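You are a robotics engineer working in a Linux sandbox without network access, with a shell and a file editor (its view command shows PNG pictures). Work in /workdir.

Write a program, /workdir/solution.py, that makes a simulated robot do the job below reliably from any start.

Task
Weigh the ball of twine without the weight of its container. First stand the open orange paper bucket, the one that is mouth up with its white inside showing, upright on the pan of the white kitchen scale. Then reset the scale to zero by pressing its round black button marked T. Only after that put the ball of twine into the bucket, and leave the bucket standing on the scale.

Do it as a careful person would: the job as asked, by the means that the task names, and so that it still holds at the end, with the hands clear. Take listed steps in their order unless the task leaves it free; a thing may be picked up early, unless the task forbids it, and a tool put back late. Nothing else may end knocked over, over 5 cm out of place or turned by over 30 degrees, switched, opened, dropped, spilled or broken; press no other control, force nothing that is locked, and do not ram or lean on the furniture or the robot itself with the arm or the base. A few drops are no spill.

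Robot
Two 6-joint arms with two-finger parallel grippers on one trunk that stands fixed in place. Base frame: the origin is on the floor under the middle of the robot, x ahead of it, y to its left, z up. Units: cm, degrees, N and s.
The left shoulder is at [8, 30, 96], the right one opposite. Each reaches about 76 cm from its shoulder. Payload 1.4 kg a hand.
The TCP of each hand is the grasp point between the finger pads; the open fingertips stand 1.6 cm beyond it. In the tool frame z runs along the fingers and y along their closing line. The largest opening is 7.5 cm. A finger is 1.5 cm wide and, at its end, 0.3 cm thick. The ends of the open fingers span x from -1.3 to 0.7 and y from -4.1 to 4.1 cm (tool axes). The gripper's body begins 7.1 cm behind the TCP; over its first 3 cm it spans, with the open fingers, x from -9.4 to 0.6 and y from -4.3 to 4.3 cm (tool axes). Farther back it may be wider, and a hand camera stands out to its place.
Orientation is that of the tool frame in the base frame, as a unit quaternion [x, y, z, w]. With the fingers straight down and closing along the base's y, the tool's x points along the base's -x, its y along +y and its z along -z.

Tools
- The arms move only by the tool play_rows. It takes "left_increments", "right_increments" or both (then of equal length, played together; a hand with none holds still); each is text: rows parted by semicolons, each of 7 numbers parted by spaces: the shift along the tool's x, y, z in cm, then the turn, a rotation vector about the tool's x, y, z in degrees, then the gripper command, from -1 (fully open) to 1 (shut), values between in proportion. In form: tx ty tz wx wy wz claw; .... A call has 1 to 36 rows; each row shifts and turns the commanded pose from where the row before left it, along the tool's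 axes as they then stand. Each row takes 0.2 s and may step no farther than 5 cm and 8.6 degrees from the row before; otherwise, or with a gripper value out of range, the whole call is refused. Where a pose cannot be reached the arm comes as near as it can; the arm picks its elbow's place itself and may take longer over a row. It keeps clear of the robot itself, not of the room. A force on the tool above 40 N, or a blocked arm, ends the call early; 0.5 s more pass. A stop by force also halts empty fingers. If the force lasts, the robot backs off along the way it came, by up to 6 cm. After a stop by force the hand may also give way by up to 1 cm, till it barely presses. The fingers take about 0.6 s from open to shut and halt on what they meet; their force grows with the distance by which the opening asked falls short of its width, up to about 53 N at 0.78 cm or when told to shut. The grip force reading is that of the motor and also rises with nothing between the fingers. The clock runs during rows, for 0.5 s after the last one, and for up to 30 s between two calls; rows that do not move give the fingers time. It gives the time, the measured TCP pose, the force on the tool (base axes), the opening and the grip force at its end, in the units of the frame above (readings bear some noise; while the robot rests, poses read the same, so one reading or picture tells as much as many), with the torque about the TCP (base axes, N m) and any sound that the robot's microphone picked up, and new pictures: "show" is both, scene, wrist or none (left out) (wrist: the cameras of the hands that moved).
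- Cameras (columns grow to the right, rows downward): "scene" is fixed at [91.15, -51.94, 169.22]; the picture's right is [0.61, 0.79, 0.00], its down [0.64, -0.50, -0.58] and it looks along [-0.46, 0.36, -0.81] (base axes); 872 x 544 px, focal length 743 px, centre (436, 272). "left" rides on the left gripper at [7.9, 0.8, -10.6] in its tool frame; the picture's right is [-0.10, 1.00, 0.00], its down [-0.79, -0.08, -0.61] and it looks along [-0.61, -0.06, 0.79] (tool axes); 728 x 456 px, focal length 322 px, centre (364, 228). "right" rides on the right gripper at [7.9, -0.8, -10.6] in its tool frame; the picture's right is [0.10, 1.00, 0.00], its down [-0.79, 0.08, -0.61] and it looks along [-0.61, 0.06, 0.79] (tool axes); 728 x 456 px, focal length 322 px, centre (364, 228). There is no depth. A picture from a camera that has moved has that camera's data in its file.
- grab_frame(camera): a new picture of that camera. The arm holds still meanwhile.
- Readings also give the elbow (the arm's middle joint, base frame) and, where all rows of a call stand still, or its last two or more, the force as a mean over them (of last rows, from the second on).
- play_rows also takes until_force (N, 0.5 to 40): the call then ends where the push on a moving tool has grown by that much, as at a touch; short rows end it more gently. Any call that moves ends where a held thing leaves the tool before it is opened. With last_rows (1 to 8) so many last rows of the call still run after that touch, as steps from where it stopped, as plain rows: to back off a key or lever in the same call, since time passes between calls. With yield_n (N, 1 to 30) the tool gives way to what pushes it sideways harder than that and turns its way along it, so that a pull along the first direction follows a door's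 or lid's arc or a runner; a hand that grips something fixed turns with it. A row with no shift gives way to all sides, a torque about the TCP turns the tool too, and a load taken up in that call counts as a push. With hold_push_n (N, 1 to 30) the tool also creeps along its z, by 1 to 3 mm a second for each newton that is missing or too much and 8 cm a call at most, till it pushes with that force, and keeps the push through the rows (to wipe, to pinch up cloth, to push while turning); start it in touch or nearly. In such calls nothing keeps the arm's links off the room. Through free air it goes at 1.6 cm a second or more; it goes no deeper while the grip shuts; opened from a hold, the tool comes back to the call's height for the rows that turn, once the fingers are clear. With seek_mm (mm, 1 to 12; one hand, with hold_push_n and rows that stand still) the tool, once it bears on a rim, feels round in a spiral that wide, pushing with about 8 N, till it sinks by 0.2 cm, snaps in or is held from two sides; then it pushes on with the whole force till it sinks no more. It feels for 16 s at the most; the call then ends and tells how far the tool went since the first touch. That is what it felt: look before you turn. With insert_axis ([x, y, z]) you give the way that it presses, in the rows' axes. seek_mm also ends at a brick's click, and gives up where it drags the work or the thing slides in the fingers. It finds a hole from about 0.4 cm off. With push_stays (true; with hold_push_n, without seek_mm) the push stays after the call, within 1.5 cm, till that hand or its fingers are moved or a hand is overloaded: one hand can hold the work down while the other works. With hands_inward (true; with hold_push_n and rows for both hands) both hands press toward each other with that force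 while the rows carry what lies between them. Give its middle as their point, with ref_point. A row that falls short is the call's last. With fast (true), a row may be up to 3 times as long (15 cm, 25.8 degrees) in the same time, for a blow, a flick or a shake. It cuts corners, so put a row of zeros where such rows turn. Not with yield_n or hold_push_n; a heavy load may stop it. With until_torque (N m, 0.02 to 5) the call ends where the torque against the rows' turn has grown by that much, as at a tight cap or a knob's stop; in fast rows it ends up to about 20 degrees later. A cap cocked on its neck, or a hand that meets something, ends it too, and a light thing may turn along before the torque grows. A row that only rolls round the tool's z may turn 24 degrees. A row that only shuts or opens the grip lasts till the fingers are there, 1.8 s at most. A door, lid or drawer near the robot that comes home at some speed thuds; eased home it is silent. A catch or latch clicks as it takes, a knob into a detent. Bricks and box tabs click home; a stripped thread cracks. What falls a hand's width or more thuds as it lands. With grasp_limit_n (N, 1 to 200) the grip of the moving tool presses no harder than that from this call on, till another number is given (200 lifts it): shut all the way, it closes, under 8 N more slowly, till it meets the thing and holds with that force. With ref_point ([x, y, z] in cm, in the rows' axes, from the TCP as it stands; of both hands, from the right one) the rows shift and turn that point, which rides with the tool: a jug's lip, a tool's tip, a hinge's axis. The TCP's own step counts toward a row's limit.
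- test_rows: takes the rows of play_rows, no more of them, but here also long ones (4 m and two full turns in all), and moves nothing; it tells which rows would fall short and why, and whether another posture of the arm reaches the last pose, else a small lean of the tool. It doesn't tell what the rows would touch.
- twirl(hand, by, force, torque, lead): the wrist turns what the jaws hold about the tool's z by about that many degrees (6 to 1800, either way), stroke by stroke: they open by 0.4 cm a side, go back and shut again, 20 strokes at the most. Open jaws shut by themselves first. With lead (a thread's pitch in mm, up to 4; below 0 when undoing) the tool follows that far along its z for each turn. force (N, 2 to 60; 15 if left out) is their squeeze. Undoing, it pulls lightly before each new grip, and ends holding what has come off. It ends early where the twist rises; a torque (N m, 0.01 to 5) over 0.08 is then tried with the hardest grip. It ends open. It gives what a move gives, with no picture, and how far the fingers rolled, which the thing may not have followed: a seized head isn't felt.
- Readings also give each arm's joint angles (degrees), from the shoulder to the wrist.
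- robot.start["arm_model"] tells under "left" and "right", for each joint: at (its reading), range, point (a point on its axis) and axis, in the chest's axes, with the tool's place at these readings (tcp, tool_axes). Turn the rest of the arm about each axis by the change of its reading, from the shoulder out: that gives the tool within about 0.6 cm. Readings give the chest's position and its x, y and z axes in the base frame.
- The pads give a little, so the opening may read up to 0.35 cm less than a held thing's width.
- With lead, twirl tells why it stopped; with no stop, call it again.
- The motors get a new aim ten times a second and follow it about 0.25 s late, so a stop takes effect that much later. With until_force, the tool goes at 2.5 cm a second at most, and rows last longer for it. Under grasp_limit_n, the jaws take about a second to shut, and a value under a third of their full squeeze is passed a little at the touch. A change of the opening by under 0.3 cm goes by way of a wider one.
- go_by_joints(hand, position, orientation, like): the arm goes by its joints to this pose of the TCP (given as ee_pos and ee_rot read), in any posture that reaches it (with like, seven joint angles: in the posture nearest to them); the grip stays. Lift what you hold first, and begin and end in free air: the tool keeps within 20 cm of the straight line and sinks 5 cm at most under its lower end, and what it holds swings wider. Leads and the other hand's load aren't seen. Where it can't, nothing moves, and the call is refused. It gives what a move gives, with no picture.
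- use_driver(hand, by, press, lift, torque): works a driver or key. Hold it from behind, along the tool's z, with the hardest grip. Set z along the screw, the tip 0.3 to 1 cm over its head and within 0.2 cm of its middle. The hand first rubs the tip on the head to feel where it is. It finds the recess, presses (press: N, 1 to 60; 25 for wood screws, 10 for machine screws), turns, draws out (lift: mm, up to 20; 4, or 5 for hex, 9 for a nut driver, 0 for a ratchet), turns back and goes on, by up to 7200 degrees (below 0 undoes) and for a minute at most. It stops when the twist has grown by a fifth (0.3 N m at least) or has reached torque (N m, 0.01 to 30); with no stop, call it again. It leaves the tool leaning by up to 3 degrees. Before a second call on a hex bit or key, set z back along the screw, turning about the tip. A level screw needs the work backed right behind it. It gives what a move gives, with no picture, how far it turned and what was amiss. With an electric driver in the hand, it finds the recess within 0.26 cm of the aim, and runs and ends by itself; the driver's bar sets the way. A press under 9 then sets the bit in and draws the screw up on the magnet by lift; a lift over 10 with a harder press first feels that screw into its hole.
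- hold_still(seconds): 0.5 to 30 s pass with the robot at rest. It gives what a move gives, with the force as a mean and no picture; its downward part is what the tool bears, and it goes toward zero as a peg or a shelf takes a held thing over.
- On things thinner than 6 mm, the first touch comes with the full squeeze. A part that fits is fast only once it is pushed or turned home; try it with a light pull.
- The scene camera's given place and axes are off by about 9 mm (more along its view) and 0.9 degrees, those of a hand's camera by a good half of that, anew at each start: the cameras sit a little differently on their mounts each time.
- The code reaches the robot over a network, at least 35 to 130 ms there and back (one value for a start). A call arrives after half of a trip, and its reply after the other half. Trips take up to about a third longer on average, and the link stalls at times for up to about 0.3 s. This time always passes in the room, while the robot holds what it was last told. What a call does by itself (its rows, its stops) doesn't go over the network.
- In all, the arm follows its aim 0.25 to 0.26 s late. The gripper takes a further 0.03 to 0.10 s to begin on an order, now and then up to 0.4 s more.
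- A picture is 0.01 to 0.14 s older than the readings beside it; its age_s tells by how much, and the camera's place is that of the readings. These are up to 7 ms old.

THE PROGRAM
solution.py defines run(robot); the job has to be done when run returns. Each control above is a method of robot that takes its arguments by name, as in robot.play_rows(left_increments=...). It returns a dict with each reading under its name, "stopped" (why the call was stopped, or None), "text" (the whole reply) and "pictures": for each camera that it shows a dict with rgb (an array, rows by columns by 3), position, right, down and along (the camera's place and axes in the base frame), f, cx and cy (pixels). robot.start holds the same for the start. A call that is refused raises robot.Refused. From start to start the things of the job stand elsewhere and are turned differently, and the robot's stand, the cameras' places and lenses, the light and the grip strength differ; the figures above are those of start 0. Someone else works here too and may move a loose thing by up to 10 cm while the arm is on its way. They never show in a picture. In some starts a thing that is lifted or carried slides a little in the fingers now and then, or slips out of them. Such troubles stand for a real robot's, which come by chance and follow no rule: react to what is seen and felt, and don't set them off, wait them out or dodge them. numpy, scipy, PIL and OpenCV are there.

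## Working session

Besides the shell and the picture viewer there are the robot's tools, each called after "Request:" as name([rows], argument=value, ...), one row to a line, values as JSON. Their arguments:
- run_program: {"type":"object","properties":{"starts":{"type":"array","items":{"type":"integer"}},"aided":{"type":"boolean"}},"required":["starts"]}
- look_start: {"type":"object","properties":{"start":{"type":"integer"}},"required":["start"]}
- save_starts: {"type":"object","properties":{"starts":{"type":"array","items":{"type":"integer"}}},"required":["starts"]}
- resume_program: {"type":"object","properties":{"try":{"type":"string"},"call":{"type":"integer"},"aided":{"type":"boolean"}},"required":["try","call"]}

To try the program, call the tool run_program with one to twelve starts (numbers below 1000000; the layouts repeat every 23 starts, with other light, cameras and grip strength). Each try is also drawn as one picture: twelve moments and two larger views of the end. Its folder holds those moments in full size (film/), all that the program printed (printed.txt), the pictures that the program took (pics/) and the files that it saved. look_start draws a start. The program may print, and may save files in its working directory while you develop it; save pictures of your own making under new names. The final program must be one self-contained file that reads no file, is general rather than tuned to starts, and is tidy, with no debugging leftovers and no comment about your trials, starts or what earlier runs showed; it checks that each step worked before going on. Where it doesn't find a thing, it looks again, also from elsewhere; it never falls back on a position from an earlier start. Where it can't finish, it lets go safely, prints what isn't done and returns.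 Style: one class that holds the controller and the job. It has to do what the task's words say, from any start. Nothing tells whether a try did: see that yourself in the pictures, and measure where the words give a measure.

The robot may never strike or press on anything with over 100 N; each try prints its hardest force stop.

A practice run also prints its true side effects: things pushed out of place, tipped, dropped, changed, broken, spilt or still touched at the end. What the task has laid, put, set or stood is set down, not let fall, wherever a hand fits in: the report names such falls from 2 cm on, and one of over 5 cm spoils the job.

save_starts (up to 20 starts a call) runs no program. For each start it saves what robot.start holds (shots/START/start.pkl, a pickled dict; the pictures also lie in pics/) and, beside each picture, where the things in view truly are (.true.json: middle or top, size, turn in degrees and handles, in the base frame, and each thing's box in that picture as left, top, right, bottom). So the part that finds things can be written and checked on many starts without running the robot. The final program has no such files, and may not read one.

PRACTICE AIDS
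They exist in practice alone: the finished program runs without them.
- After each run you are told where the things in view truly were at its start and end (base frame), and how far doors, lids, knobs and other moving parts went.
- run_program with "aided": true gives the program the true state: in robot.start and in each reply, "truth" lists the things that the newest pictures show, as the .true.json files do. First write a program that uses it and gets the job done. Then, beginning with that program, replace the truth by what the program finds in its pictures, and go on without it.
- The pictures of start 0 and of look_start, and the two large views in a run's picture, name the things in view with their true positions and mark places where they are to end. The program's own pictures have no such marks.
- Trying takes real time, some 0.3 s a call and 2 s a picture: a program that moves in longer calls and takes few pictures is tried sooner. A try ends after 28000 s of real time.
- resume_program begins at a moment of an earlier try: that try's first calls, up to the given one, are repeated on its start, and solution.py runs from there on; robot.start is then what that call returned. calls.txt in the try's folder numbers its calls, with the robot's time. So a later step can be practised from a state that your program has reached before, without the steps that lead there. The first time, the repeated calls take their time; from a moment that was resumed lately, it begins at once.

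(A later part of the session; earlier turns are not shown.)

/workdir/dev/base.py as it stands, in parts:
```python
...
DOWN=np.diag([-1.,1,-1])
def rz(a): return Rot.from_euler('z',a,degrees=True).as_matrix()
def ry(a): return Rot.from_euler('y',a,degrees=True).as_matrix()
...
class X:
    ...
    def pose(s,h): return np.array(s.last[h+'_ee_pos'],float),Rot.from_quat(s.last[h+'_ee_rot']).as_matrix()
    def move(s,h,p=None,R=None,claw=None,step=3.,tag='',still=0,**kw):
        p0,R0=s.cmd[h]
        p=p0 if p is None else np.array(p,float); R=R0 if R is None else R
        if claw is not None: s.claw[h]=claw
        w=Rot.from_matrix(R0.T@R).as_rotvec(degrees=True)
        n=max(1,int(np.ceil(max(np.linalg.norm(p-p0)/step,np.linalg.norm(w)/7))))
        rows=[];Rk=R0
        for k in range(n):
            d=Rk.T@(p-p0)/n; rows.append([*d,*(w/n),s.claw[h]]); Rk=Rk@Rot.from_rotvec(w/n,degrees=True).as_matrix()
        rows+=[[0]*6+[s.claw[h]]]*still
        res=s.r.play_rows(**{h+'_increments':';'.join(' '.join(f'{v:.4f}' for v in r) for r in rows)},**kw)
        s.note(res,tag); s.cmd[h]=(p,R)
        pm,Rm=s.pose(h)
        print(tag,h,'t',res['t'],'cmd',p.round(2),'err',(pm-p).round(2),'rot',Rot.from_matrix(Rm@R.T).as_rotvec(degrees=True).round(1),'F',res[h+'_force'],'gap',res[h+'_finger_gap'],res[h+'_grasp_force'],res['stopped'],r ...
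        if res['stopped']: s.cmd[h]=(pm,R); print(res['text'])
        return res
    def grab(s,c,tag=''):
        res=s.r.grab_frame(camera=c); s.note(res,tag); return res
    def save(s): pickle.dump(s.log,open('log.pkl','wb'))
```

View /workdir/runs/003_start1/film.png

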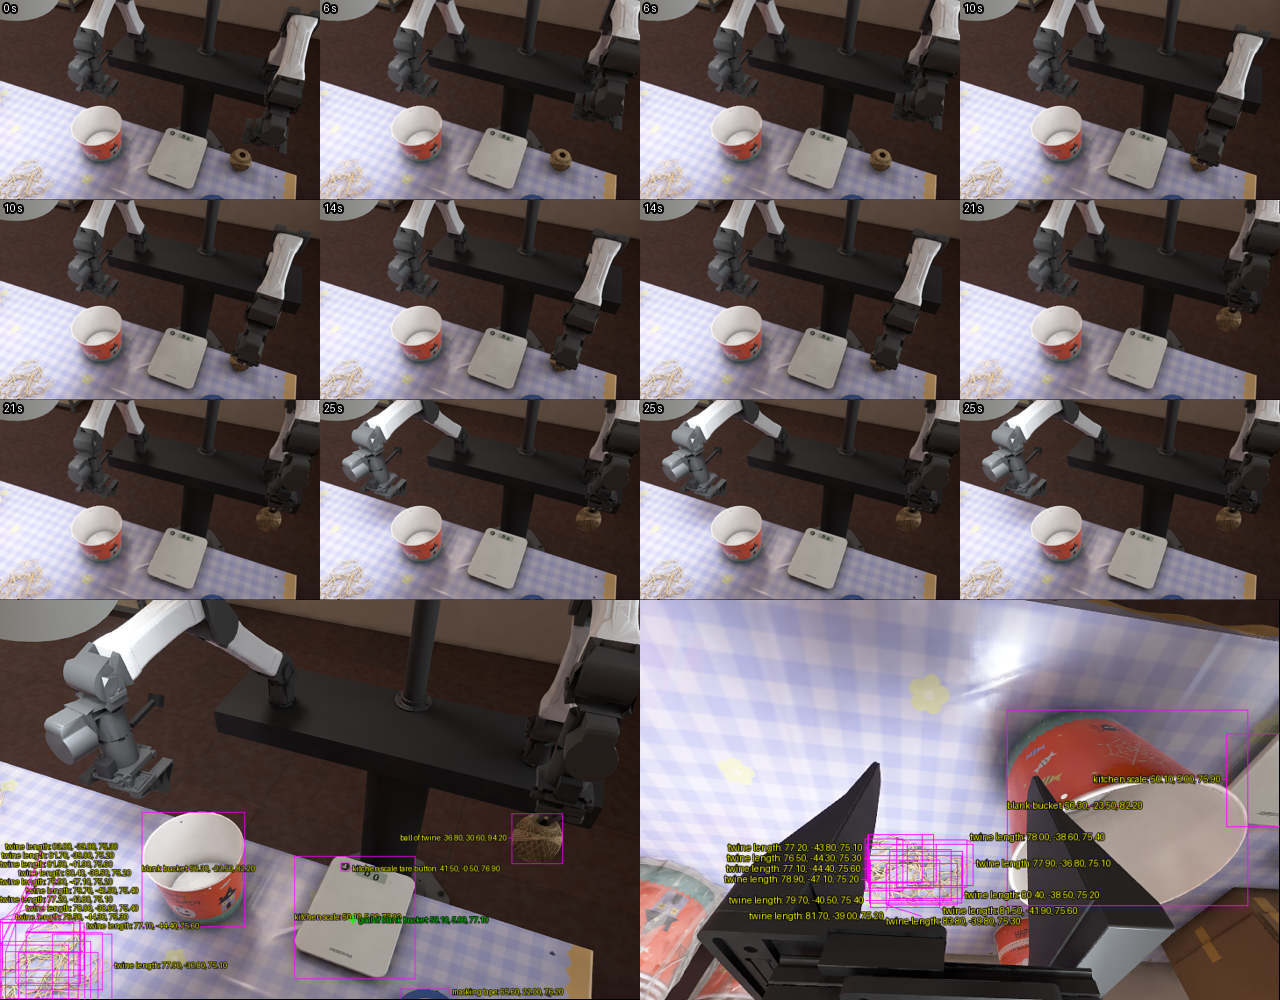

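```bash
cd /workdir; cat > dev/mont.py <<'E'
import sys,cv2,numpy as np
def mont(ims,cols,out,w=None,labels=None):
    w=w or ims[0].shape[1]
    h=int(round(w*ims[0].shape[0]/ims[0].shape[1]))
    rows=-(-len(ims)//cols); M=np.zeros((rows*h,cols*w,3),np.uint8)
    for i,a in enumerate(ims):
        a=cv2.resize(a,(w,h),interpolation=cv2.INTER_AREA if w<a.shape[1] else cv2.INTER_CUBIC).copy()
        if labels: cv2.putText(a,str(labels[i]),(4,16),0,.5,(0,255,255),1)
        M[i//cols*h:(i//cols+1)*h,i%cols*w:(i%cols+1)*w]=a
    cv2.imwrite(out,M,[cv2.IMWRITE_JPEG_QUALITY,88])
if __name__=='__main__':
    d=sys.argv[1]; cols=int(sys.argv[2]); w=int(sys.argv[3]); ns=sys.argv[4:]
    mont([cv2.imread(f'{d}/pics/{n}.png') for n in ns],cols,'/workdir/dev/c.jpg',w,ns)
E
python3 dev/mont.py runs/003_start1 2 728 003_left 009_left 014_left 015_left 016_left 017_left
python3 - <<'E'
import pickle
L=pickle.load(open('runs/003_start1/log.pkl','rb'))
for i in (18,20): print(L[i][1]['text'][-900:],'\n', [k for k in L[i][1]])
for tag,r in L:
    b=[t for t in r.get('truth',[]) if t['name']=='ball of twine']
    print(tag,r.get('left_ee_pos'),b and (b[0]['centre'],b[0]['tilt'],b[0].get('box')))
E
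```

```text
t: 20.8
left_ee_pos: [35.99, 30.56, 98.99]
left_ee_rot: [-0.001, 0.993, 0.0, 0.119]
left_force: [2.9, 1.0, 0.5]
left_wrist_torque: [-0.02, 0.07, 0.02]
left_finger_gap: 1.03
left_grasp_force: 0.0
left_joint angles: [-1.0, 3.0, 0.0, 98.5, 64.9, 89.8, -0.9]
left_elbow: [9.71, 30.05, 122.44]
right_ee_pos: [39.4, -29.95, 88.42]
right_ee_rot: [-0.006, 1.0, -0.003, -0.007]
right_force: [-1.0, -0.8, 0.1]
right_wrist_torque: [-0.01, 0.04, 0.0]
right_finger_gap: 7.49
right_grasp_force: 0.0
right_joint angles: [0.3, 26.9, 0.0, 93.4, 60.6, 90.4, -0.4]
right_elbow: [19.77, -29.96, 119.53]
left joints allow a turn about the tool's z of: [120.0, -120.0]
chest position: [0.0, 0.02, 96.01]
chest axes: [[1.0, 0.0, 0.0], [0.0, 1.0, 0.0], [0.0, 0.0, 1.0]] 
 ['stopped', 'text', 't', 'left_ee_pos', 'left_ee_rot', 'left_force', 'left_wrist_torque', 'left_finger_gap', 'left_grasp_force', 'left_joint angles', 'left_elbow', 'right_ee_pos', 'right_ee_rot', 'right_force', 'right_wrist_torque', 'right_finger_gap', 'right_grasp_force', 'right_joint angles', 'right_elbow', "left joints allow a turn about the tool's z of", 'chest position', 'chest axes', 'truth', 'pictures']
t: 23.3
left_ee_pos: [35.86, 30.63, 98.94]
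left_ee_rot: [-0.002, 0.993, 0.0, 0.121]
left_force: [6.4, -0.4, 2.7]
left_wrist_torque: [0.02, 0.08, 0.01]
left_finger_gap: 1.05
left_grasp_force: 0.0
left_joint angles: [-1.2, 2.5, 0.0, 99.1, 64.5, 89.8, -1.0]
left_elbow: [9.01, 30.05, 122.21]
right_ee_pos: [39.73, -29.57, 100.87]
right_ee_rot: [-0.007, 1.0, -0.004, 0.001]
right_force: [-5.4, -1.1, -3.4]
right_wrist_torque: [0.02, -0.05, 0.02]
right_finger_gap: 7.49
right_grasp_force: 0.1
right_joint angles: [0.9, 25.6, 0.0, 66.5, 87.8, 90.4, 0.1]
right_elbow: [19.45, -29.35, 119.96]
right hand out of reach, approached as far as the arm can: row 1 (row 1: joint 4 at its end (1 is at the shoulder); short by 1.9 cm and 0.0 degrees)
right joints allow a turn about the tool's z of: [120.0, -120.0]
chest position: [0.0, 0.02, 96.01]
chest axes: [[1.0, 0.0, 0.0], [0.0, 1.0, 0.0], [0.0, 0.0, 1.0]] 
 ['stopped', 'text', 't', 'left_ee_pos', 'left_ee_rot', 'left_force', 'left_wrist_torque', 'left_finger_gap', 'left_grasp_force', 'left_joint angles', 'left_elbow', 'right_ee_pos', 'right_ee_rot', 'right_force', 'right_wrist_torque', 'right_finger_gap', 'right_grasp_force', 'right_joint angles', 'right_elbow', 'right hand out of reach, approached as far as the arm can', "right joints allow a turn about the tool's z of", 'chest position', 'chest axes', 'truth', 'pictures']
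start [39.77, 30.25, 88.52] ([44.9, 26.3, 78.6], 0, None)
zero [39.78, 30.27, 88.53] ([44.9, 26.3, 78.6], 0, None)
zero [39.78, 30.27, 88.52] ([44.9, 26.3, 78.6], 0, None)
up [39.71, 30.16, 99.97] ([44.9, 26.3, 78.6], 0, None)
zero [39.72, 30.18, 99.99] ([44.9, 26.3, 78.6], 0, None)
zero [39.72, 30.18, 99.99] ([44.9, 26.3, 78.6], 0, None)
zero [39.73, 30.18, 99.99] ([44.9, 26.3, 78.6], 0, None)
over [44.64, 26.66, 95.24] ([44.9, 26.3, 78.6], 0, None)
over [45.08, 26.42, 88.53] ([44.9, 26.3, 78.6], 0, None)
over [44.97, 26.29, 85.39] ([44.9, 26.3, 78.6], 0, None)
corr [45.04, 26.32, 85.14] ([44.9, 26.3, 78.6], 0, None)
corr [44.81, 26.36, 84.79] ([44.9, 26.3, 78.6], 0, None)
corr [44.79, 26.36, 84.8] ([44.9, 26.3, 78.6], 0, None)
 None ([44.9, 26.3, 78.6], 0, None)
probe [44.86, 26.39, 83.26] ([44.9, 26.3, 78.6], 0, None)
up [44.93, 26.39, 94.23] ([45.0, 26.4, 89.5], 2, None)
scale [35.67, 15.54, 101.03] ([35.7, 15.8, 96.2], 1, None)
scale [35.66, 15.66, 101.02] ([35.7, 15.7, 96.2], 2, None)
park [35.99, 30.56, 98.99] ([37.0, 30.6, 94.3], 12, None)
up [35.85, 30.57, 98.95] ([36.8, 30.6, 94.2], 12, None)
bucket [35.86, 30.63, 98.94] ([36.8, 30.6, 94.2], 12, None)
bucket [35.87, 30.66, 98.93] ([36.8, 30.6, 94.2], 11, None)
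```

View /workdir/dev/c.jpg

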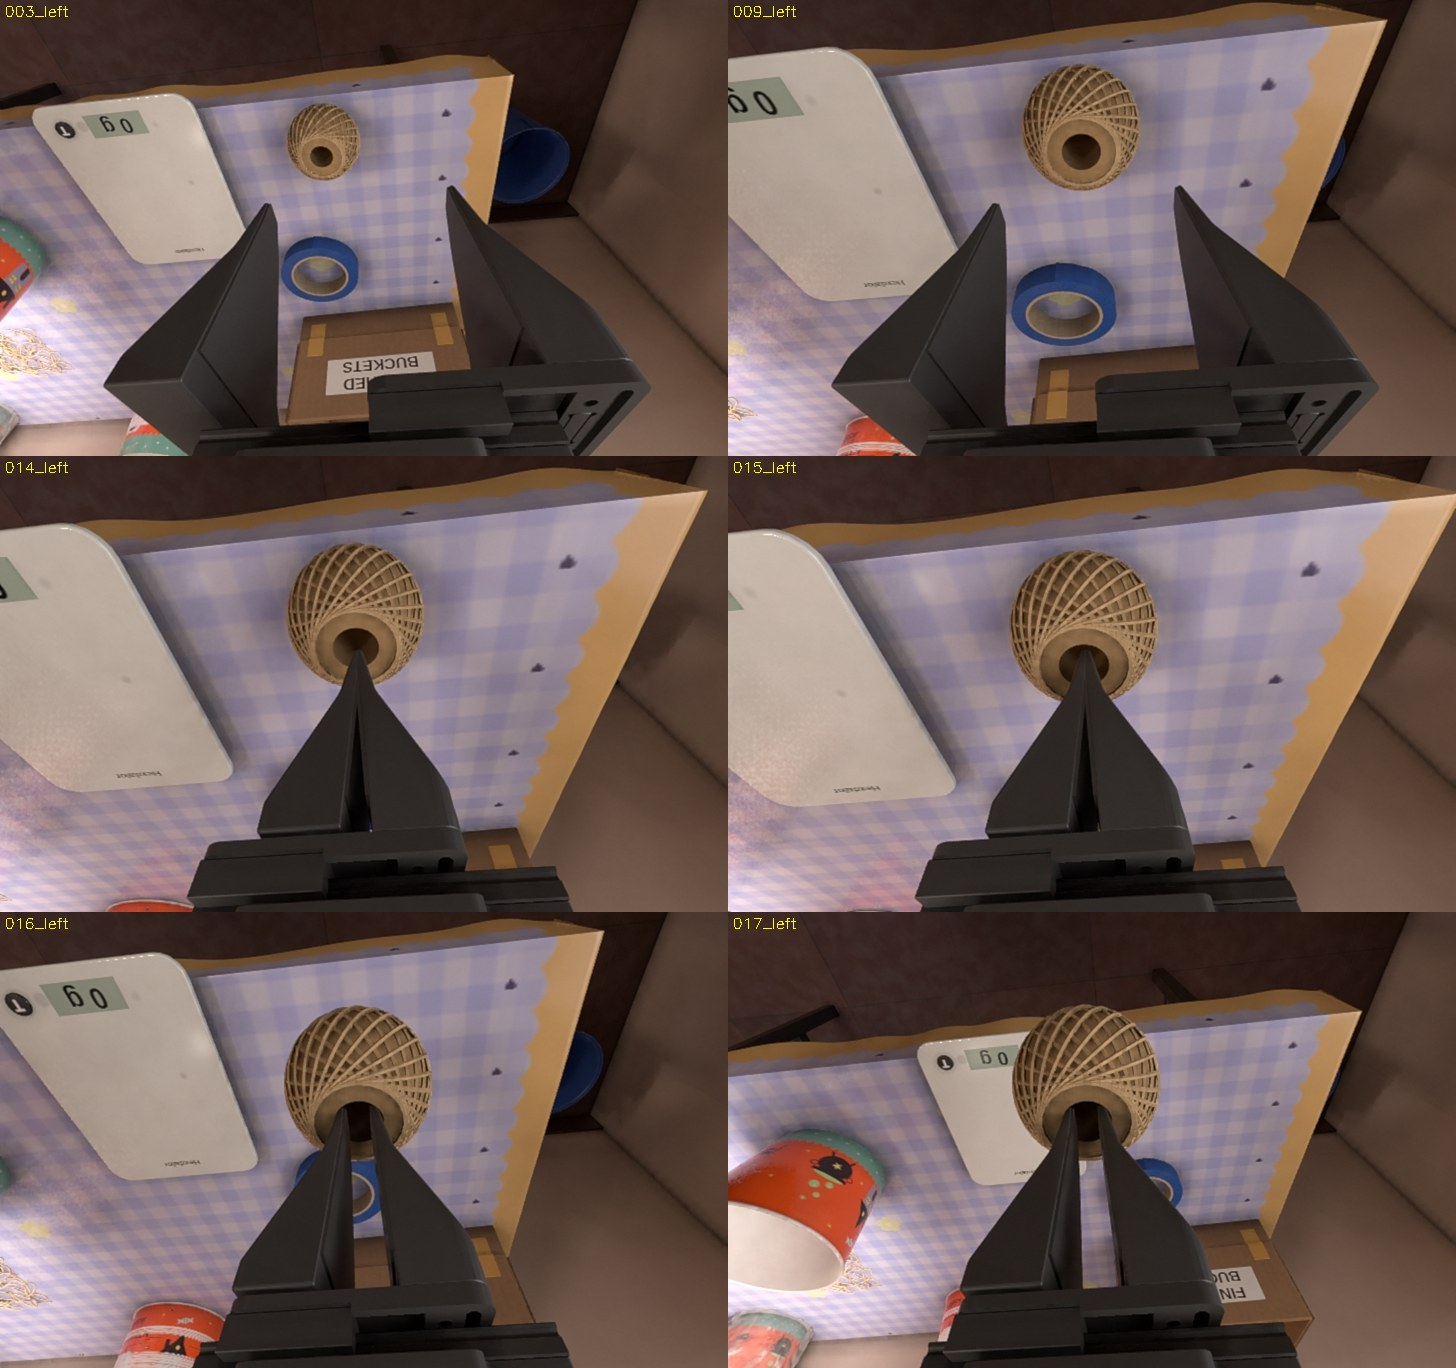

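```bash
cd /workdir; cat > dev/kin.py <<'E'
import numpy as np,pickle
from scipy.spatial.transform import Rotation as Rot
def fk(m,q):
    R=np.eye(3); t=np.zeros(3); ax=[];pt=[]
    for a,p,d in zip(np.array(m['axis']),np.array(m['point']),np.radians(np.array(q)-m['at'])):
        ax.append(R@a); pt.append(R@p+t)
        Q=Rot.from_rotvec(a*d).as_matrix()
        t=t+R@(p-Q@p); R=R@Q
    return R@m['tcp']+t+[0,0,96],R@np.array(m['tool_axes']).T,np.array(ax),np.array(pt)+[0,0,96]
def ik(m,p,R,q=None):
    q=np.array(m['at'] if q is None else q,float); lo,hi=np.array(m['range']).T
    for _ in range(60):
        a,Q,ax,pt=fk(m,q)
        e=np.r_[p-a,20*Rot.from_matrix(R@Q.T).as_rotvec()]
        if np.linalg.norm(e)<.02: break
        J=np.vstack([np.cross(ax,a-pt).T,20*ax.T])
        d=np.degrees(J.T@np.linalg.solve(J@J.T+.5*np.eye(6),e))
        q=q+d*min(1,20/np.abs(d).max())
    return q,np.linalg.norm(e),np.delete(np.minimum(q-lo,hi-q),2).min()
if __name__=='__main__':
    d=pickle.load(open('shots/1/start.pkl','rb')); m=d['arm_model']['left']
    L=pickle.load(open('runs/003_start1/log.pkl','rb'))
    for tag,r in L[::4]:
        if 'left_ee_pos' in r:
            p,R,_,_=fk(m,r['left_joint angles']); print((p-r['left_ee_pos']).round(2),Rot.from_matrix(R@Rot.from_quat(r['left_ee_rot']).as_matrix().T).as_rotvec(degrees=True).round(2))
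    D=np.diag([-1.,1,-1])
    print('min tilt (fingers outward) for radius/height')
    for z in (78,84,88,92,96,100,104,108,112):
        row=[]
        for r in range(25,76,5):
            ok=[t for t in range(-30,91,5) if (lambda a:a[1]<.1 and a[2]>2)(ik(m,np.array([6+r,30,z]),Rot.from_euler('y',-t,degrees=True).as_matrix()@D))]
            row.append(f'{r}:{ok[0]}..{ok[-1]}' if ok else f'{r}:-')
        print(z,' '.join(row))
E
python3 dev/kin.py
python3 - <<'E'
import pickle,json,os,numpy as np
for s in sorted(int(s) for s in os.listdir('shots'))[:24]:
    d=pickle.load(open(f'shots/{s}/start.pkl','rb')); o=[]
    for c in ('left','scene'):
      P=d['pictures'][c]
      for t in json.load(open(f'shots/{s}/pics/000_{c}.true.json'))['things']:
        if t['name'] in('ball of twine','kitchen scale tare button') and 'box' in t:
            v=np.array(t['centre'])-P['position']; z=v@P['along']
            u=np.array([v@P['right'],v@P['down']])/z*P['f']+[P['cx'],P['cy']]
            b=t['box']; o.append((c,t['name'][:4],(np.array([b[0]+b[2],b[1]+b[3]])/2-u).round(0).tolist()))
    print(s,o)
E
```

```text
[ 0.04  0.01 -0.  ] [-0.03 -0.07 -0.01]
[-0.   -0.01  0.05] [-0.01 -0.07 -0.01]
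[0.01 0.01 0.04] [-0.07 -0.09  0.11]
[-0.   -0.04 -0.01] [-0.03 -0.05 -0.09]
[-0.02 -0.02  0.02] [-0.05  0.02 -0.01]
[-0.01  0.02 -0.  ] [ 0.08 -0.01 -0.05]
min tilt (fingers outward) for radius/height
78 25:-30..40 30:-30..60 35:-25..65 40:-15..70 45:-5..75 50:5..80 55:15..85 60:30..90 65:40..90 70:55..90 75:75..90
84 25:-30..50 30:-30..60 35:-20..70 40:-10..75 45:-5..80 50:10..85 55:20..90 60:30..90 65:40..90 70:55..90 75:75..90
88 25:-30..55 30:-25..65 35:-15..75 40:-10..80 45:0..85 50:10..85 55:20..90 60:35..90 65:45..90 70:55..90 75:75..90
92 25:-25..65 30:-15..70 35:-10..85 40:-5..85 45:5..90 50:15..90 55:25..90 60:35..90 65:45..90 70:60..90 75:75..90
96 25:-15..75 30:-10..80 35:-5..90 40:5..90 45:10..90 50:20..90 55:30..90 60:40..90 65:50..90 70:65..90 75:80..90
100 25:-5..85 30:0..85 35:5..90 40:10..90 45:15..90 50:25..90 55:35..90 60:45..90 65:55..90 70:65..90 75:80..90
104 25:5..90 30:10..90 35:10..90 40:15..90 45:20..90 50:30..90 55:40..90 60:50..90 65:60..90 70:70..90 75:85..90
108 25:15..90 30:15..90 35:20..90 40:25..90 45:30..90 50:35..90 55:45..90 60:55..90 65:65..90 70:75..90 75:90..90
112 25:25..90 30:25..90 35:25..90 40:30..90 45:35..90 50:40..90 55:50..90 60:60..90 65:70..90 70:80..90 75:-
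0 [('left', 'kitc', [31.0, 12.0]), ('left', 'ball', [7.0, 2.0]), ('scene', 'kitc', [5.0, 6.0]), ('scene', 'ball', [5.0, 3.0])]
1 [('left', 'ball', [-8.0, 3.0]), ('scene', 'kitc', [5.0, -10.0]), ('scene', 'ball', [3.0, -11.0])]
4 [('left', 'ball', [-21.0, 3.0]), ('scene', 'kitc', [-2.0, -22.0]), ('scene', 'ball', [-2.0, -22.0])]
5 [('left', 'kitc', [-0.0, 10.0]), ('left', 'ball', [3.0, -3.0]), ('scene', 'kitc', [4.0, -9.0]), ('scene', 'ball', [4.0, -12.0])]
6 [('left', 'ball', [-5.0, 3.0]), ('scene', 'kitc', [-5.0, -9.0]), ('scene', 'ball', [-4.0, -10.0])]
7 [('left', 'kitc', [-9.0, -1.0]), ('left', 'ball', [-5.0, 0.0]), ('scene', 'kitc', [7.0, -1.0]), ('scene', 'ball', [6.0, -3.0])]
8 [('left', 'ball', [0.0, 6.0]), ('scene', 'kitc', [13.0, 3.0]), ('scene', 'ball', [15.0, 4.0])]
9 [('left', 'ball', [-8.0, -25.0]), ('scene', 'kitc', [-5.0, -12.0]), ('scene', 'ball', [-6.0, -12.0])]
10 [('left', 'kitc', [-1.0, -5.0]), ('left', 'ball', [-10.0, 10.0]), ('scene', 'kitc', [-1.0, 2.0]), ('scene', 'ball', [3.0, 4.0])]
11 [('left', 'ball', [-3.0, -7.0]), ('scene', 'kitc', [-15.0, 2.0]), ('scene', 'ball', [-11.0, 1.0])]
12 [('left', 'ball', [8.0, 8.0]), ('scene', 'kitc', [-8.0, 8.0]), ('scene', 'ball', [-11.0, 4.0])]
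13 [('left', 'ball', [0.0, -0.0]), ('scene', 'kitc', [-10.0, -3.0]), ('scene', 'ball', [-11.0, -1.0])]
14 [('left', 'ball', [-4.0, -2.0]), ('scene', 'kitc', [-0.0, 3.0]), ('scene', 'ball', [-2.0, 2.0])]
15 [('left', 'ball', [-3.0, 0.0]), ('scene', 'kitc', [10.0, 7.0]), ('scene', 'ball', [6.0, 8.0])]
16 [('left', 'ball', [-5.0, 0.0]), ('scene', 'kitc', [5.0, -1.0]), ('scene', 'ball', [5.0, -2.0])]
17 [('left', 'ball', [-12.0, -12.0]), ('scene', 'kitc', [-6.0, -7.0]), ('scene', 'ball', [-6.0, -8.0])]
18 [('left', 'kitc', [-9.0, -15.0]), ('left', 'ball', [-5.0, -14.0]), ('scene', 'kitc', [-0.0, 7.0]), ('scene', 'ball', [-1.0, 6.0])]
19 [('left', 'ball', [9.0, 0.0]), ('scene', 'kitc', [2.0, -4.0]), ('scene', 'ball', [0.0, -7.0])]
20 [('left', 'kitc', [-10.0, 11.0]), ('left', 'ball', [-2.0, 2.0]), ('scene', 'kitc', [4.0, -3.0]), ('scene', 'ball', [3.0, -3.0])]
21 [('left', 'ball', [0.0, 14.0]), ('scene', 'kitc', [-9.0, 3.0]), ('scene', 'ball', [-6.0, 2.0])]
22 [('left', 'kitc', [5.0, -13.0]), ('left', 'ball', [-4.0, -6.0]), ('scene', 'kitc', [1.0, -8.0]), ('scene', 'ball', [1.0, -9.0])]
23 [('left', 'kitc', [25.0, 12.0]), ('left', 'ball', [6.0, 5.0]), ('scene', 'kitc', [5.0, -17.0]), ('scene', 'ball', [2.0, -20.0])]
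24 [('left', 'kitc', [25.0, -7.0]), ('left', 'ball', [5.0, -5.0]), ('scene', 'kitc', [8.0, -12.0]), ('scene', 'ball', [9.0, -15.0])]
27 [('left', 'ball', [-22.0, 0.0]), ('scene', 'kitc', [2.0, -2.0]), ('scene', 'ball', [0.0, -2.0])]
```

```bash
cd /workdir; cat > dev/e2.py <<'E'
def settle(x,h,p,n=2):
    for k in range(n):
        x.move(h,x.cmd[h][0]+np.array(p)-x.pose(h)[0],tag='corr')
def ball(x): 
    t=x.truth['ball of twine']; print('   ball',t['centre'],t['tilt']); return np.array(t['centre'])
def run(robot):
    x=X(robot)
    B=ball(x)
    x.move('left',[30,14,88],DOWN,claw=1,tag='pose')
    x.move('right',[32,-25,95],DOWN,tag='pose')
    x.move('right',[32,-12,104],rz(85)@ry(-38)@DOWN,tag='side',show='wrist')
    x.move('right',[30,0,96],rz(85)@ry(-38)@DOWN,tag='side',show='wrist')
    x.move('left',claw=-1,still=3)
    x.move('right',[32,-12,104],rz(85)@ry(-38)@DOWN,tag='side',show='wrist')
    x.move('left',[30,14,88],rz(-90)@DOWN,claw=1,tag='pose')
    x.grab('right')
    x.move('left',claw=-1,still=3)
    x.grab('right')
    x.move('right',[32,-30,98],ry(-10)@DOWN,tag='away')
    x.move('left',[35,25,92],DOWN,claw=1,tag='pose')
    for t in (0,15,30):
        R=ry(-t)@DOWN; B=ball(x)
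        top=B+[0,0,3.6]; p=top-1.6*R[:,2]
        x.move('left',p+[0,0,5],R,claw=1,tag='over')
        x.move('left',p+[0,0,1],R,claw=1,tag='over'); settle(x,'left',p+[0,0,1])
        for k in range(5):
            x.move('left',x.cmd['left'][0]-[0,0,1],tag=f'down{t}',show='wrist' if k==4 else 'none'); print('   tip depth',(top-x.pose('left')[0]-1.6*R[:,2]).round(2))
        ball(x)
        x.move('left',x.cmd['left'][0]+[0,0,1.2],tag='ease')
        x.move('left',claw=-1,still=3,tag='spread')
        x.move('left',x.cmd['left'][0]+[0,0,4],step=1,tag='lift',show='wrist'); ball(x)
        x.move('left',x.cmd['left'][0]-[0,0,4],step=1,tag='lower')
        x.move('left',claw=1,still=3,tag='shut')
        x.move('left',x.cmd['left'][0]+[0,0,7],step=1,tag='lift',show='wrist'); ball(x)
    R=ry(-15)@DOWN; B=ball(x)
    x.move('left',B+[0,0,9],R,claw=-1,tag='over'); x.move('left',B+[0,0,5.5],tag='over'); settle(x,'left',B+[0,0,5.5])
    for k in range(5):
        x.move('left',x.cmd['left'][0]-[0,0,1.1],tag=f'down',show='wrist' if k in(2,4) else 'none')
    ball(x)
    x.move('left',claw=1,still=3,tag='shut',grasp_limit_n=20)
    x.move('left',x.cmd['left'][0]+[0,0,4],step=1,tag='lift',show='wrist'); ball(x)
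    x.save()
E
sed -i "s/,res\[h+'_joint angles'\],\[ (k,res\[k\]) for k in res if 'sound' in k\])/,[ (k,res[k]) for k in res if 'sound' in k or 'reach' in k or 'heard' in k] or '')/; s/; print(res\['text'\])$//" dev/base.py
cat dev/base.py dev/e2.py > solution.py
```

```text
(no output)
```

Request:
run_program(starts=[1], aided=true)

```text
start 1: the program ran to its end; ended at 100 s after 68 calls; force stops 0; side effects: ball is still touched; picture: runs/004_start1/film.png
truly, at the start (base frame, cm): blank bucket middle [56.3, -23.5, 82.2], turned 4.0 degrees; kitchen scale middle [50.1, 5.0, 75.9], turned -90.0 degrees; kitchen scale tare button middle [41.5, -0.5, 76.9], slid to -0.0 (shut 0.0, open 0.2); ball of twine middle [44.9, 26.3, 78.6], turned -101.0 degrees; masking tape middle [65.6, 22.0, 76.2], turned -90.0 degrees; twine length middle [77.9, -36.8, 75.1]; twine length middle [78.0, -38.6, 75.4]; twine length middle [76.5, -44.3, 75.3]; twine length middle [77.1, -44.4, 75.6]; twine length middle [77.2, -43.8, 75.1]; twine length middle [79.7, -40.5, 75.4]; twine length middle [80.4, -38.5, 75.2]; twine length middle [78.9, -47.1, 75.2]
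truly, at the end (base frame, cm): blank bucket middle [56.3, -23.5, 82.2], turned 4.0 degrees; kitchen scale middle [50.1, 5.0, 75.9], turned -90.0 degrees; kitchen scale tare button middle [41.5, -0.5, 76.9], slid to -0.0 (shut 0.0, open 0.2); ball of twine middle [44.7, 26.3, 81.3], turned -110.0 degrees; masking tape middle [65.6, 22.0, 76.2], turned -90.0 degrees; packing carton middle [89.1, 30.0, 83.5], turned -88.0 degrees
truly, parts that move: kitchen scale tare button slides from 0 (shut) to 2 (open) mm: -0 at the start, -0 to -0 on the way, -0 at the end
0.0 45.6 None 
   tip depth [-0.57 -0.03  1.3 ]
down30 left t 75.0 cmd [44.19 26.38 79.05] err [ 0.72 -0.16  3.16] rot [-0.5 -1.8 -0. ] F [-8.8, 0.4, 24.0] gap 0.0 45.0 None 
   tip depth [-0.61 -0.02  1.38]
   ball [45.1, 26.2, 78.6] 0
ease left t 75.8 cmd [44.19 26.38 80.25] err [ 0.7  -0.23  2.04] rot [-0.5 -1.8 -0. ] F [-2.7, -0.4, 13.7] gap 0.0 45.5 None 
spread left t 82.3 cmd [44.19 26.38 80.25] err [ 0.71 -0.22  2.2 ] rot [-0.4 -1.9 -0.1] F [-3.5, 0.4, 3.3] gap 0.08 0.2 None 
lift left t 84.2 cmd [44.19 26.38 84.25] err [-0.75 -0.04 -0.73] rot [ 0.1  1.9 -0.2] F [-4.1, 0.8, -2.8] gap 0.1 0.0 None 
   ball [43.4, 26.5, 79.6] 3
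lower left t 85.6 cmd [44.19 26.38 80.25] err [ 0.62 -0.22  2.11] rot [-0.3 -1.8 -0.3] F [-2.4, 0.6, 13.6] gap 0.11 0.1 None 
shut left t 87.0 cmd [44.19 26.38 80.25] err [ 0.73 -0.15  2.13] rot [-0.2 -2.2 -0.2] F [-3.2, -0.1, 10.9] gap 0.02 45.1 None 
lift left t 89.0 cmd [44.19 26.38 87.25] err [-0.17  0.02 -0.53] rot [ 0.   0.6 -0.1] F [1.2, -0.1, -1.8] gap 0.02 45.3 None 
   ball [45.1, 26.2, 78.6] 0
   ball [45.1, 26.2, 78.6] 0
over left t 90.2 cmd [45.1 26.2 87.6] err [-0.1  -0.09  0.23] rot [ 0.1 -0.5 -0.2] F [-7.2, -0.1, -1.4] gap 7.51 0.1 None 
over left t 91.1 cmd [45.1 26.2 84.1] err [ 0.2  -0.07  0.63] rot [ 0.1 -0.7 -0.1] F [-0.4, -1.0, 2.7] gap 7.51 0.2 None 
corr left t 91.9 cmd [44.9  26.27 83.47] err [ 0.16 -0.08  0.64] rot [ 0.1 -0.6 -0.1] F [-1.1, -0.2, 1.5] gap 7.51 0.1 None 
corr left t 92.7 cmd [44.94 26.28 83.46] err [ 0.15 -0.07  0.6 ] rot [ 0.1 -0.7 -0.1] F [-0.8, -0.7, 2.0] gap 7.51 0.1 None 
down left t 93.4 cmd [44.94 26.28 82.36] err [ 0.05 -0.08  0.5 ] rot [ 0.1 -0.5 -0.1] F [-0.3, -1.1, 0.5] gap 7.51 0.1 None 
down left t 94.2 cmd [44.94 26.28 81.26] err [ 0.03 -0.08  0.54] rot [ 0.1 -0.6 -0.1] F [-3.1, 0.7, 1.2] gap 7.51 0.1 None 
down left t 95.0 cmd [44.94 26.28 80.16] err [ 0.09 -0.12  0.57] rot [ 0.1 -0.5 -0.2] F [0.8, -0.2, 2.2] gap 7.51 0.0 None 
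down left t 95.8 cmd [44.94 26.28 79.06] err [ 0.13 -0.08  0.61] rot [ 0.1 -0.6 -0.2] F [0.5, -0.7, 2.1] gap 7.51 0.0 None 
down left t 96.5 cmd [44.94 26.28 77.96] err [ 0.12 -0.12  0.63] rot [ 0.1 -0.6 -0.1] F [0.6, 0.5, 2.7] gap 7.51 0.0 None 
   ball [45.1, 26.2, 78.6] 0
shut left t 98.3 cmd [44.94 26.28 77.96] err [ 0.12 -0.17  0.61] rot [ 0.1 -0.6 -0.2] F [2.4, -0.1, 0.7] gap 6.3 13.2 None 
lift left t 100.2 cmd [44.94 26.28 81.96] err [-0.33  0.01 -0.57] rot [0.2 1.  0. ] F [5.0, -0.8, -2.0] gap 6.12 15.1 None 
   ball [44.7, 26.3, 81.3] 2
```

```bash
cd /workdir; cut -c1-150 runs/004_start1/printed.txt | grep -v corr | head -72; ls runs/004_start1/pics | grep png | tr '\n' ' '; python3 dev/mont.py runs/004_start1 2 728 $(ls runs/004_start1/pics | grep right.png | sed 's/.png//' | tail -n +2) $(ls runs/004_start1/pics | grep left.png | sed 's/.png//' | tail -1)
```

```text
   ball [44.9, 26.3, 78.6] 0
pose left t 2.0 cmd [30. 14. 88.] err [ 0.08 -0.01  0.03] rot [-0.1  0.6  0. ] F [3.5, -1.5, 0.3] gap 0.0 44.9 None 
pose right t 3.4 cmd [ 32. -25.  95.] err [ 0.38 -0.14 -0.14] rot [-0.3 -0.1  0. ] F [4.9, 0.5, 0.9] gap 7.49 0.0 None 
side right t 6.8 cmd [ 32. -12. 104.] err [ 0.04 -0.13 -0.07] rot [-0.5  0.  -0.9] F [-0.7, -0.1, -0.8] gap 7.49 0.0 None 
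side right t 8.4 cmd [30.  0. 96.] err [-0.01  0.15  0.55] rot [ 0.4 -0.5  0. ] F [-1.2, -2.4, 0.2] gap 7.49 0.0 None 
 left t 10.2 cmd [30. 14. 88.] err [ 0.01 -0.02 -0.01] rot [-0.1  0.6 -0.1] F [0.6, 0.4, -0.1] gap 7.48 0.2 None 
side right t 11.7 cmd [ 32. -12. 104.] err [ 0.06  0.14 -0.66] rot [-0.6  0.5 -0.5] F [-0.1, 1.1, -2.7] gap 7.49 0.1 None 
pose left t 14.9 cmd [30. 14. 88.] err [ 0.12  0.01 -0.1 ] rot [-0.   0.2  0.6] F [5.7, -3.9, -1.0] gap 0.01 45.5 None 
 left t 17.4 cmd [30. 14. 88.] err [ 0.03  0.07 -0.12] rot [-0.   0.3  0.6] F [-1.2, 1.5, 0.2] gap 7.51 0.1 None 
away right t 20.7 cmd [ 32. -30.  98.] err [-0.1   0.24  0.18] rot [ 0.3 -0.4  0.6] F [-1.5, 0.7, -1.7] gap 7.49 0.0 None 
pose left t 23.8 cmd [35. 25. 92.] err [-0.07  0.07  0.05] rot [ 0.1 -0.2 -0.5] F [-4.6, -0.4, -1.4] gap 0.02 38.9 None 
   ball [44.9, 26.3, 78.6] 0
over left t 25.2 cmd [44.9 26.3 88.8] err [ 0.06 -0.07  0.19] rot [ 0.2 -0.3  0.1] F [-8.8, 0.5, -1.2] gap 0.02 39.0 None 
over left t 26.2 cmd [44.9 26.3 84.8] err [ 0.28 -0.08  0.63] rot [ 0.2 -0.7  0. ] F [-0.3, -0.1, 1.7] gap 0.02 39.0 None 
down0 left t 28.5 cmd [44.71 26.42 83.42] err [ 0.29 -0.01  0.67] rot [ 0.2 -0.9  0.1] F [-0.4, -0.8, 2.2] gap 0.02 39.2 None 
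   tip depth [-0.1  -0.11 -0.29]
down0 left t 29.2 cmd [44.71 26.42 82.42] err [ 0.16 -0.    0.62] rot [ 0.2 -0.5  0.1] F [-0.1, -0.9, 2.2] gap 0.02 39.1 None 
   tip depth [ 0.03 -0.12  0.76]
down0 left t 30.0 cmd [44.71 26.42 81.42] err [ 0.27 -0.03  1.42] rot [ 0.2 -0.9  0. ] F [0.6, 0.1, 1.9] gap 0.02 39.1 None 
   tip depth [-0.08 -0.09  0.96]
down0 left t 30.8 cmd [44.71 26.42 80.42] err [ 0.27 -0.03  2.11] rot [ 0.2 -1.1  0. ] F [2.3, -0.2, 7.4] gap 0.02 39.1 None 
   tip depth [-0.08 -0.09  1.27]
down0 left t 31.6 cmd [44.71 26.42 79.42] err [ 0.32 -0.05  3.11] rot [ 0.2 -1.3  0. ] F [0.8, 0.3, 12.8] gap 0.02 39.1 None 
   tip depth [-0.13 -0.07  1.27]
   ball [45.1, 26.3, 78.6] 3
ease left t 32.4 cmd [44.71 26.42 80.62] err [ 0.33 -0.01  2.02] rot [ 0.2 -1.4  0. ] F [2.4, -1.5, 7.6] gap 0.02 39.2 None 
spread left t 39.5 cmd [44.71 26.42 80.62] err [ 0.15 -0.01  2.33] rot [ 0.1 -0.9  0. ] F [1.2, 0.0, 0.4] gap 0.46 0.0 None 
lift left t 40.9 cmd [44.71 26.42 84.62] err [-0.23 -0.06 -0.62] rot [ 0.   0.8 -0.2] F [-6.4, 0.7, -2.8] gap 0.47 0.0 None 
   ball [44.6, 26.5, 79.7] 3
lower left t 42.2 cmd [44.71 26.42 80.62] err [ 0.21 -0.05  2.18] rot [ 0.  -0.9  0. ] F [-2.2, 0.0, 10.1] gap 0.49 0.0 None 
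shut left t 43.8 cmd [44.71 26.42 80.62] err [ 0.33 -0.13  1.99] rot [-0.2 -1.1 -0.1] F [-0.5, 0.6, 7.6] gap 0.01 45.3 None 
lift left t 45.8 cmd [44.71 26.42 87.62] err [-0.34 -0.01 -0.72] rot [-0.1  1.1  0. ] F [0.4, 0.6, -2.5] gap 0.01 45.3 None 
   ball [44.9, 26.4, 78.6] 0
   ball [44.9, 26.4, 78.6] 0
over left t 47.0 cmd [44.49 26.4  88.75] err [-0.13  0.1  -0.27] rot [-0.2  0.7 -0.1] F [5.7, 0.5, 1.0] gap 0.01 45.3 None 
over left t 48.0 cmd [44.49 26.4  84.75] err [0.16 0.07 0.64] rot [-0.3 -0.4 -0.2] F [0.8, -0.2, 1.3] gap 0.01 45.5 None 
down15 left t 50.3 cmd [44.43 26.24 83.18] err [0.09 0.07 0.57] rot [-0.4 -0.3 -0.2] F [2.3, -0.4, 1.2] gap 0.01 45.8 None 
   tip depth [-0.03  0.09 -0.  ]
down15 left t 51.0 cmd [44.43 26.24 82.18] err [0.12 0.03 0.54] rot [-0.4 -0.4 -0.3] F [0.3, 0.2, 1.0] gap 0.01 45.5 None 
   tip depth [-0.06  0.13  1.03]
down15 left t 51.8 cmd [44.43 26.24 81.18] err [0.19 0.03 1.24] rot [-0.4 -0.5 -0.3] F [-1.3, 0.7, 6.4] gap 0.01 45.0 None 
   tip depth [-0.13  0.13  1.33]
down15 left t 52.6 cmd [44.43 26.24 80.18] err [ 0.21 -0.02  2.17] rot [-0.4 -0.6 -0.3] F [-1.8, 0.7, 12.5] gap 0.01 45.3 None 
   tip depth [-0.15  0.18  1.4 ]
down15 left t 53.3 cmd [44.43 26.24 79.18] err [ 0.25 -0.03  3.1 ] rot [-0.3 -0.7 -0.3] F [-3.4, 1.5, 17.8] gap 0.01 45.0 None 
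   tip depth [-0.19  0.19  1.47]
   ball [44.9, 26.4, 78.6] 0
ease left t 54.1 cmd [44.43 26.24 80.38] err [0.26 0.03 1.98] rot [-0.4 -0.7 -0.2] F [-2.2, 0.5, 10.6] gap 0.01 45.3 None 
spread left t 60.7 cmd [44.43 26.24 80.38] err [0.25 0.03 2.13] rot [-0.3 -0.7 -0.3] F [-3.7, 1.3, 1.5] gap 0.06 0.1 None 
lift left t 62.1 cmd [44.43 26.24 84.38] err [-0.46  0.07 -0.9 ] rot [ 0.1  1.6 -0.1] F [5.0, 0.6, -3.2] gap 0.07 0.0 None 
   ball [44.0, 26.4, 79.5] 3
lower left t 64.1 cmd [44.43 26.24 80.38] err [ 0.23 -0.05  2.03] rot [ 0.2 -0.7 -0.1] F [-3.3, 0.2, 11.1] gap 0.11 0.0 None 
shut left t 65.5 cmd [44.43 26.24 80.38] err [0.25 0.01 2.02] rot [ 0.2 -0.7  0. ] F [-3.0, -0.3, 11.4] gap 0.12 0.0 None 
lift left t 67.4 cmd [44.43 26.24 87.38] err [-0.2   0.04 -0.61] rot [0.3 1.  0.2] F [0.9, -0.1, -3.0] gap 0.0 45.4 None 
   ball [45.1, 26.2, 78.6] 0
   ball [45.1, 26.2, 78.6] 0
over left t 68.6 cmd [44.3  26.2  88.59] err [-0.01  0.03 -0.16] rot [-0.1  0.8  0.1] F [2.8, 0.2, 0.2] gap 0.0 45.1 None 
over left t 69.6 cmd [44.3  26.2  84.59] err [ 0.15 -0.1   0.62] rot [-0.3 -0.3 -0.1] F [2.5, 0.3, 0.9] gap 0.0 45.3 None 
down30 left t 71.9 cmd [44.19 26.38 83.05] err [ 0.06 -0.19  0.52] rot [-0.4 -0.2  0. ] F [0.3, -0.5, 2.1] gap 0.0 45.8 None 
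   tip depth [0.05 0.01 0.02]
down30 left t 72.7 cmd [44.19 26.38 82.05] err [ 0.43 -0.15  0.74] rot [-0.4 -1.1  0.1] F [1.0, -0.5, 1.6] gap 0.0 45.7 None 
   tip depth [-0.32 -0.03  0.8 ]
down30 left t 73.4 cmd [44.19 26.38 81.05] err [ 0.66 -0.19  1.3 ] rot [-0.4 -1.5  0.1] F [-3.7, 1.0, 7.9] gap 0.0 45.1 None 
   tip depth [-0.55  0.01  1.24]
down30 left t 74.2 cmd [44.19 26.38 80.05] err [ 0.68 -0.15  2.24] rot [-0.4 -1.6  0.1] F [-3.7, 0.3, 16.3] gap 0.0 45.6 None 
   tip depth [-0.57 -0.03  1.3 ]
down30 left t 75.0 cmd [44.19 26.38 79.05] err [ 0.72 -0.16  3.16] rot [-0.5 -1.8 -0. ] F [-8.8, 0.4, 24.0] gap 0.0 45.0 None 
   tip depth [-0.61 -0.02  1.38]
   ball [45.1, 26.2, 78.6] 0
ease left t 75.8 cmd [44.19 26.38 80.25] err [ 0.7  -0.23  2.04] rot [-0.5 -1.8 -0. ] F [-2.7, -0.4, 13.7] gap 0.0 45.5 None 
spread left t 82.3 cmd [44.19 26.38 80.25] err [ 0.71 -0.22  2.2 ] rot [-0.4 -1.9 -0.1] F [-3.5, 0.4, 3.3] gap 0.08 0.2 None 
lift left t 84.2 cmd [44.19 26.38 84.25] err [-0.75 -0.04 -0.73] rot [ 0.1  1.9 -0.2] F [-4.1, 0.8, -2.8] gap 0.1 0.0 None 
000_left.png 000_right.png 000_scene.png 003_right.png 005_right.png 007_right.png 010_right.png 012_right.png 025_left.png 030_left.png 033_left.png 044_left.png 048_left.png 051_left.png 062_left.png 066_left.png 069_left.png 078_left.png 080_left.png 082_left.png 
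```

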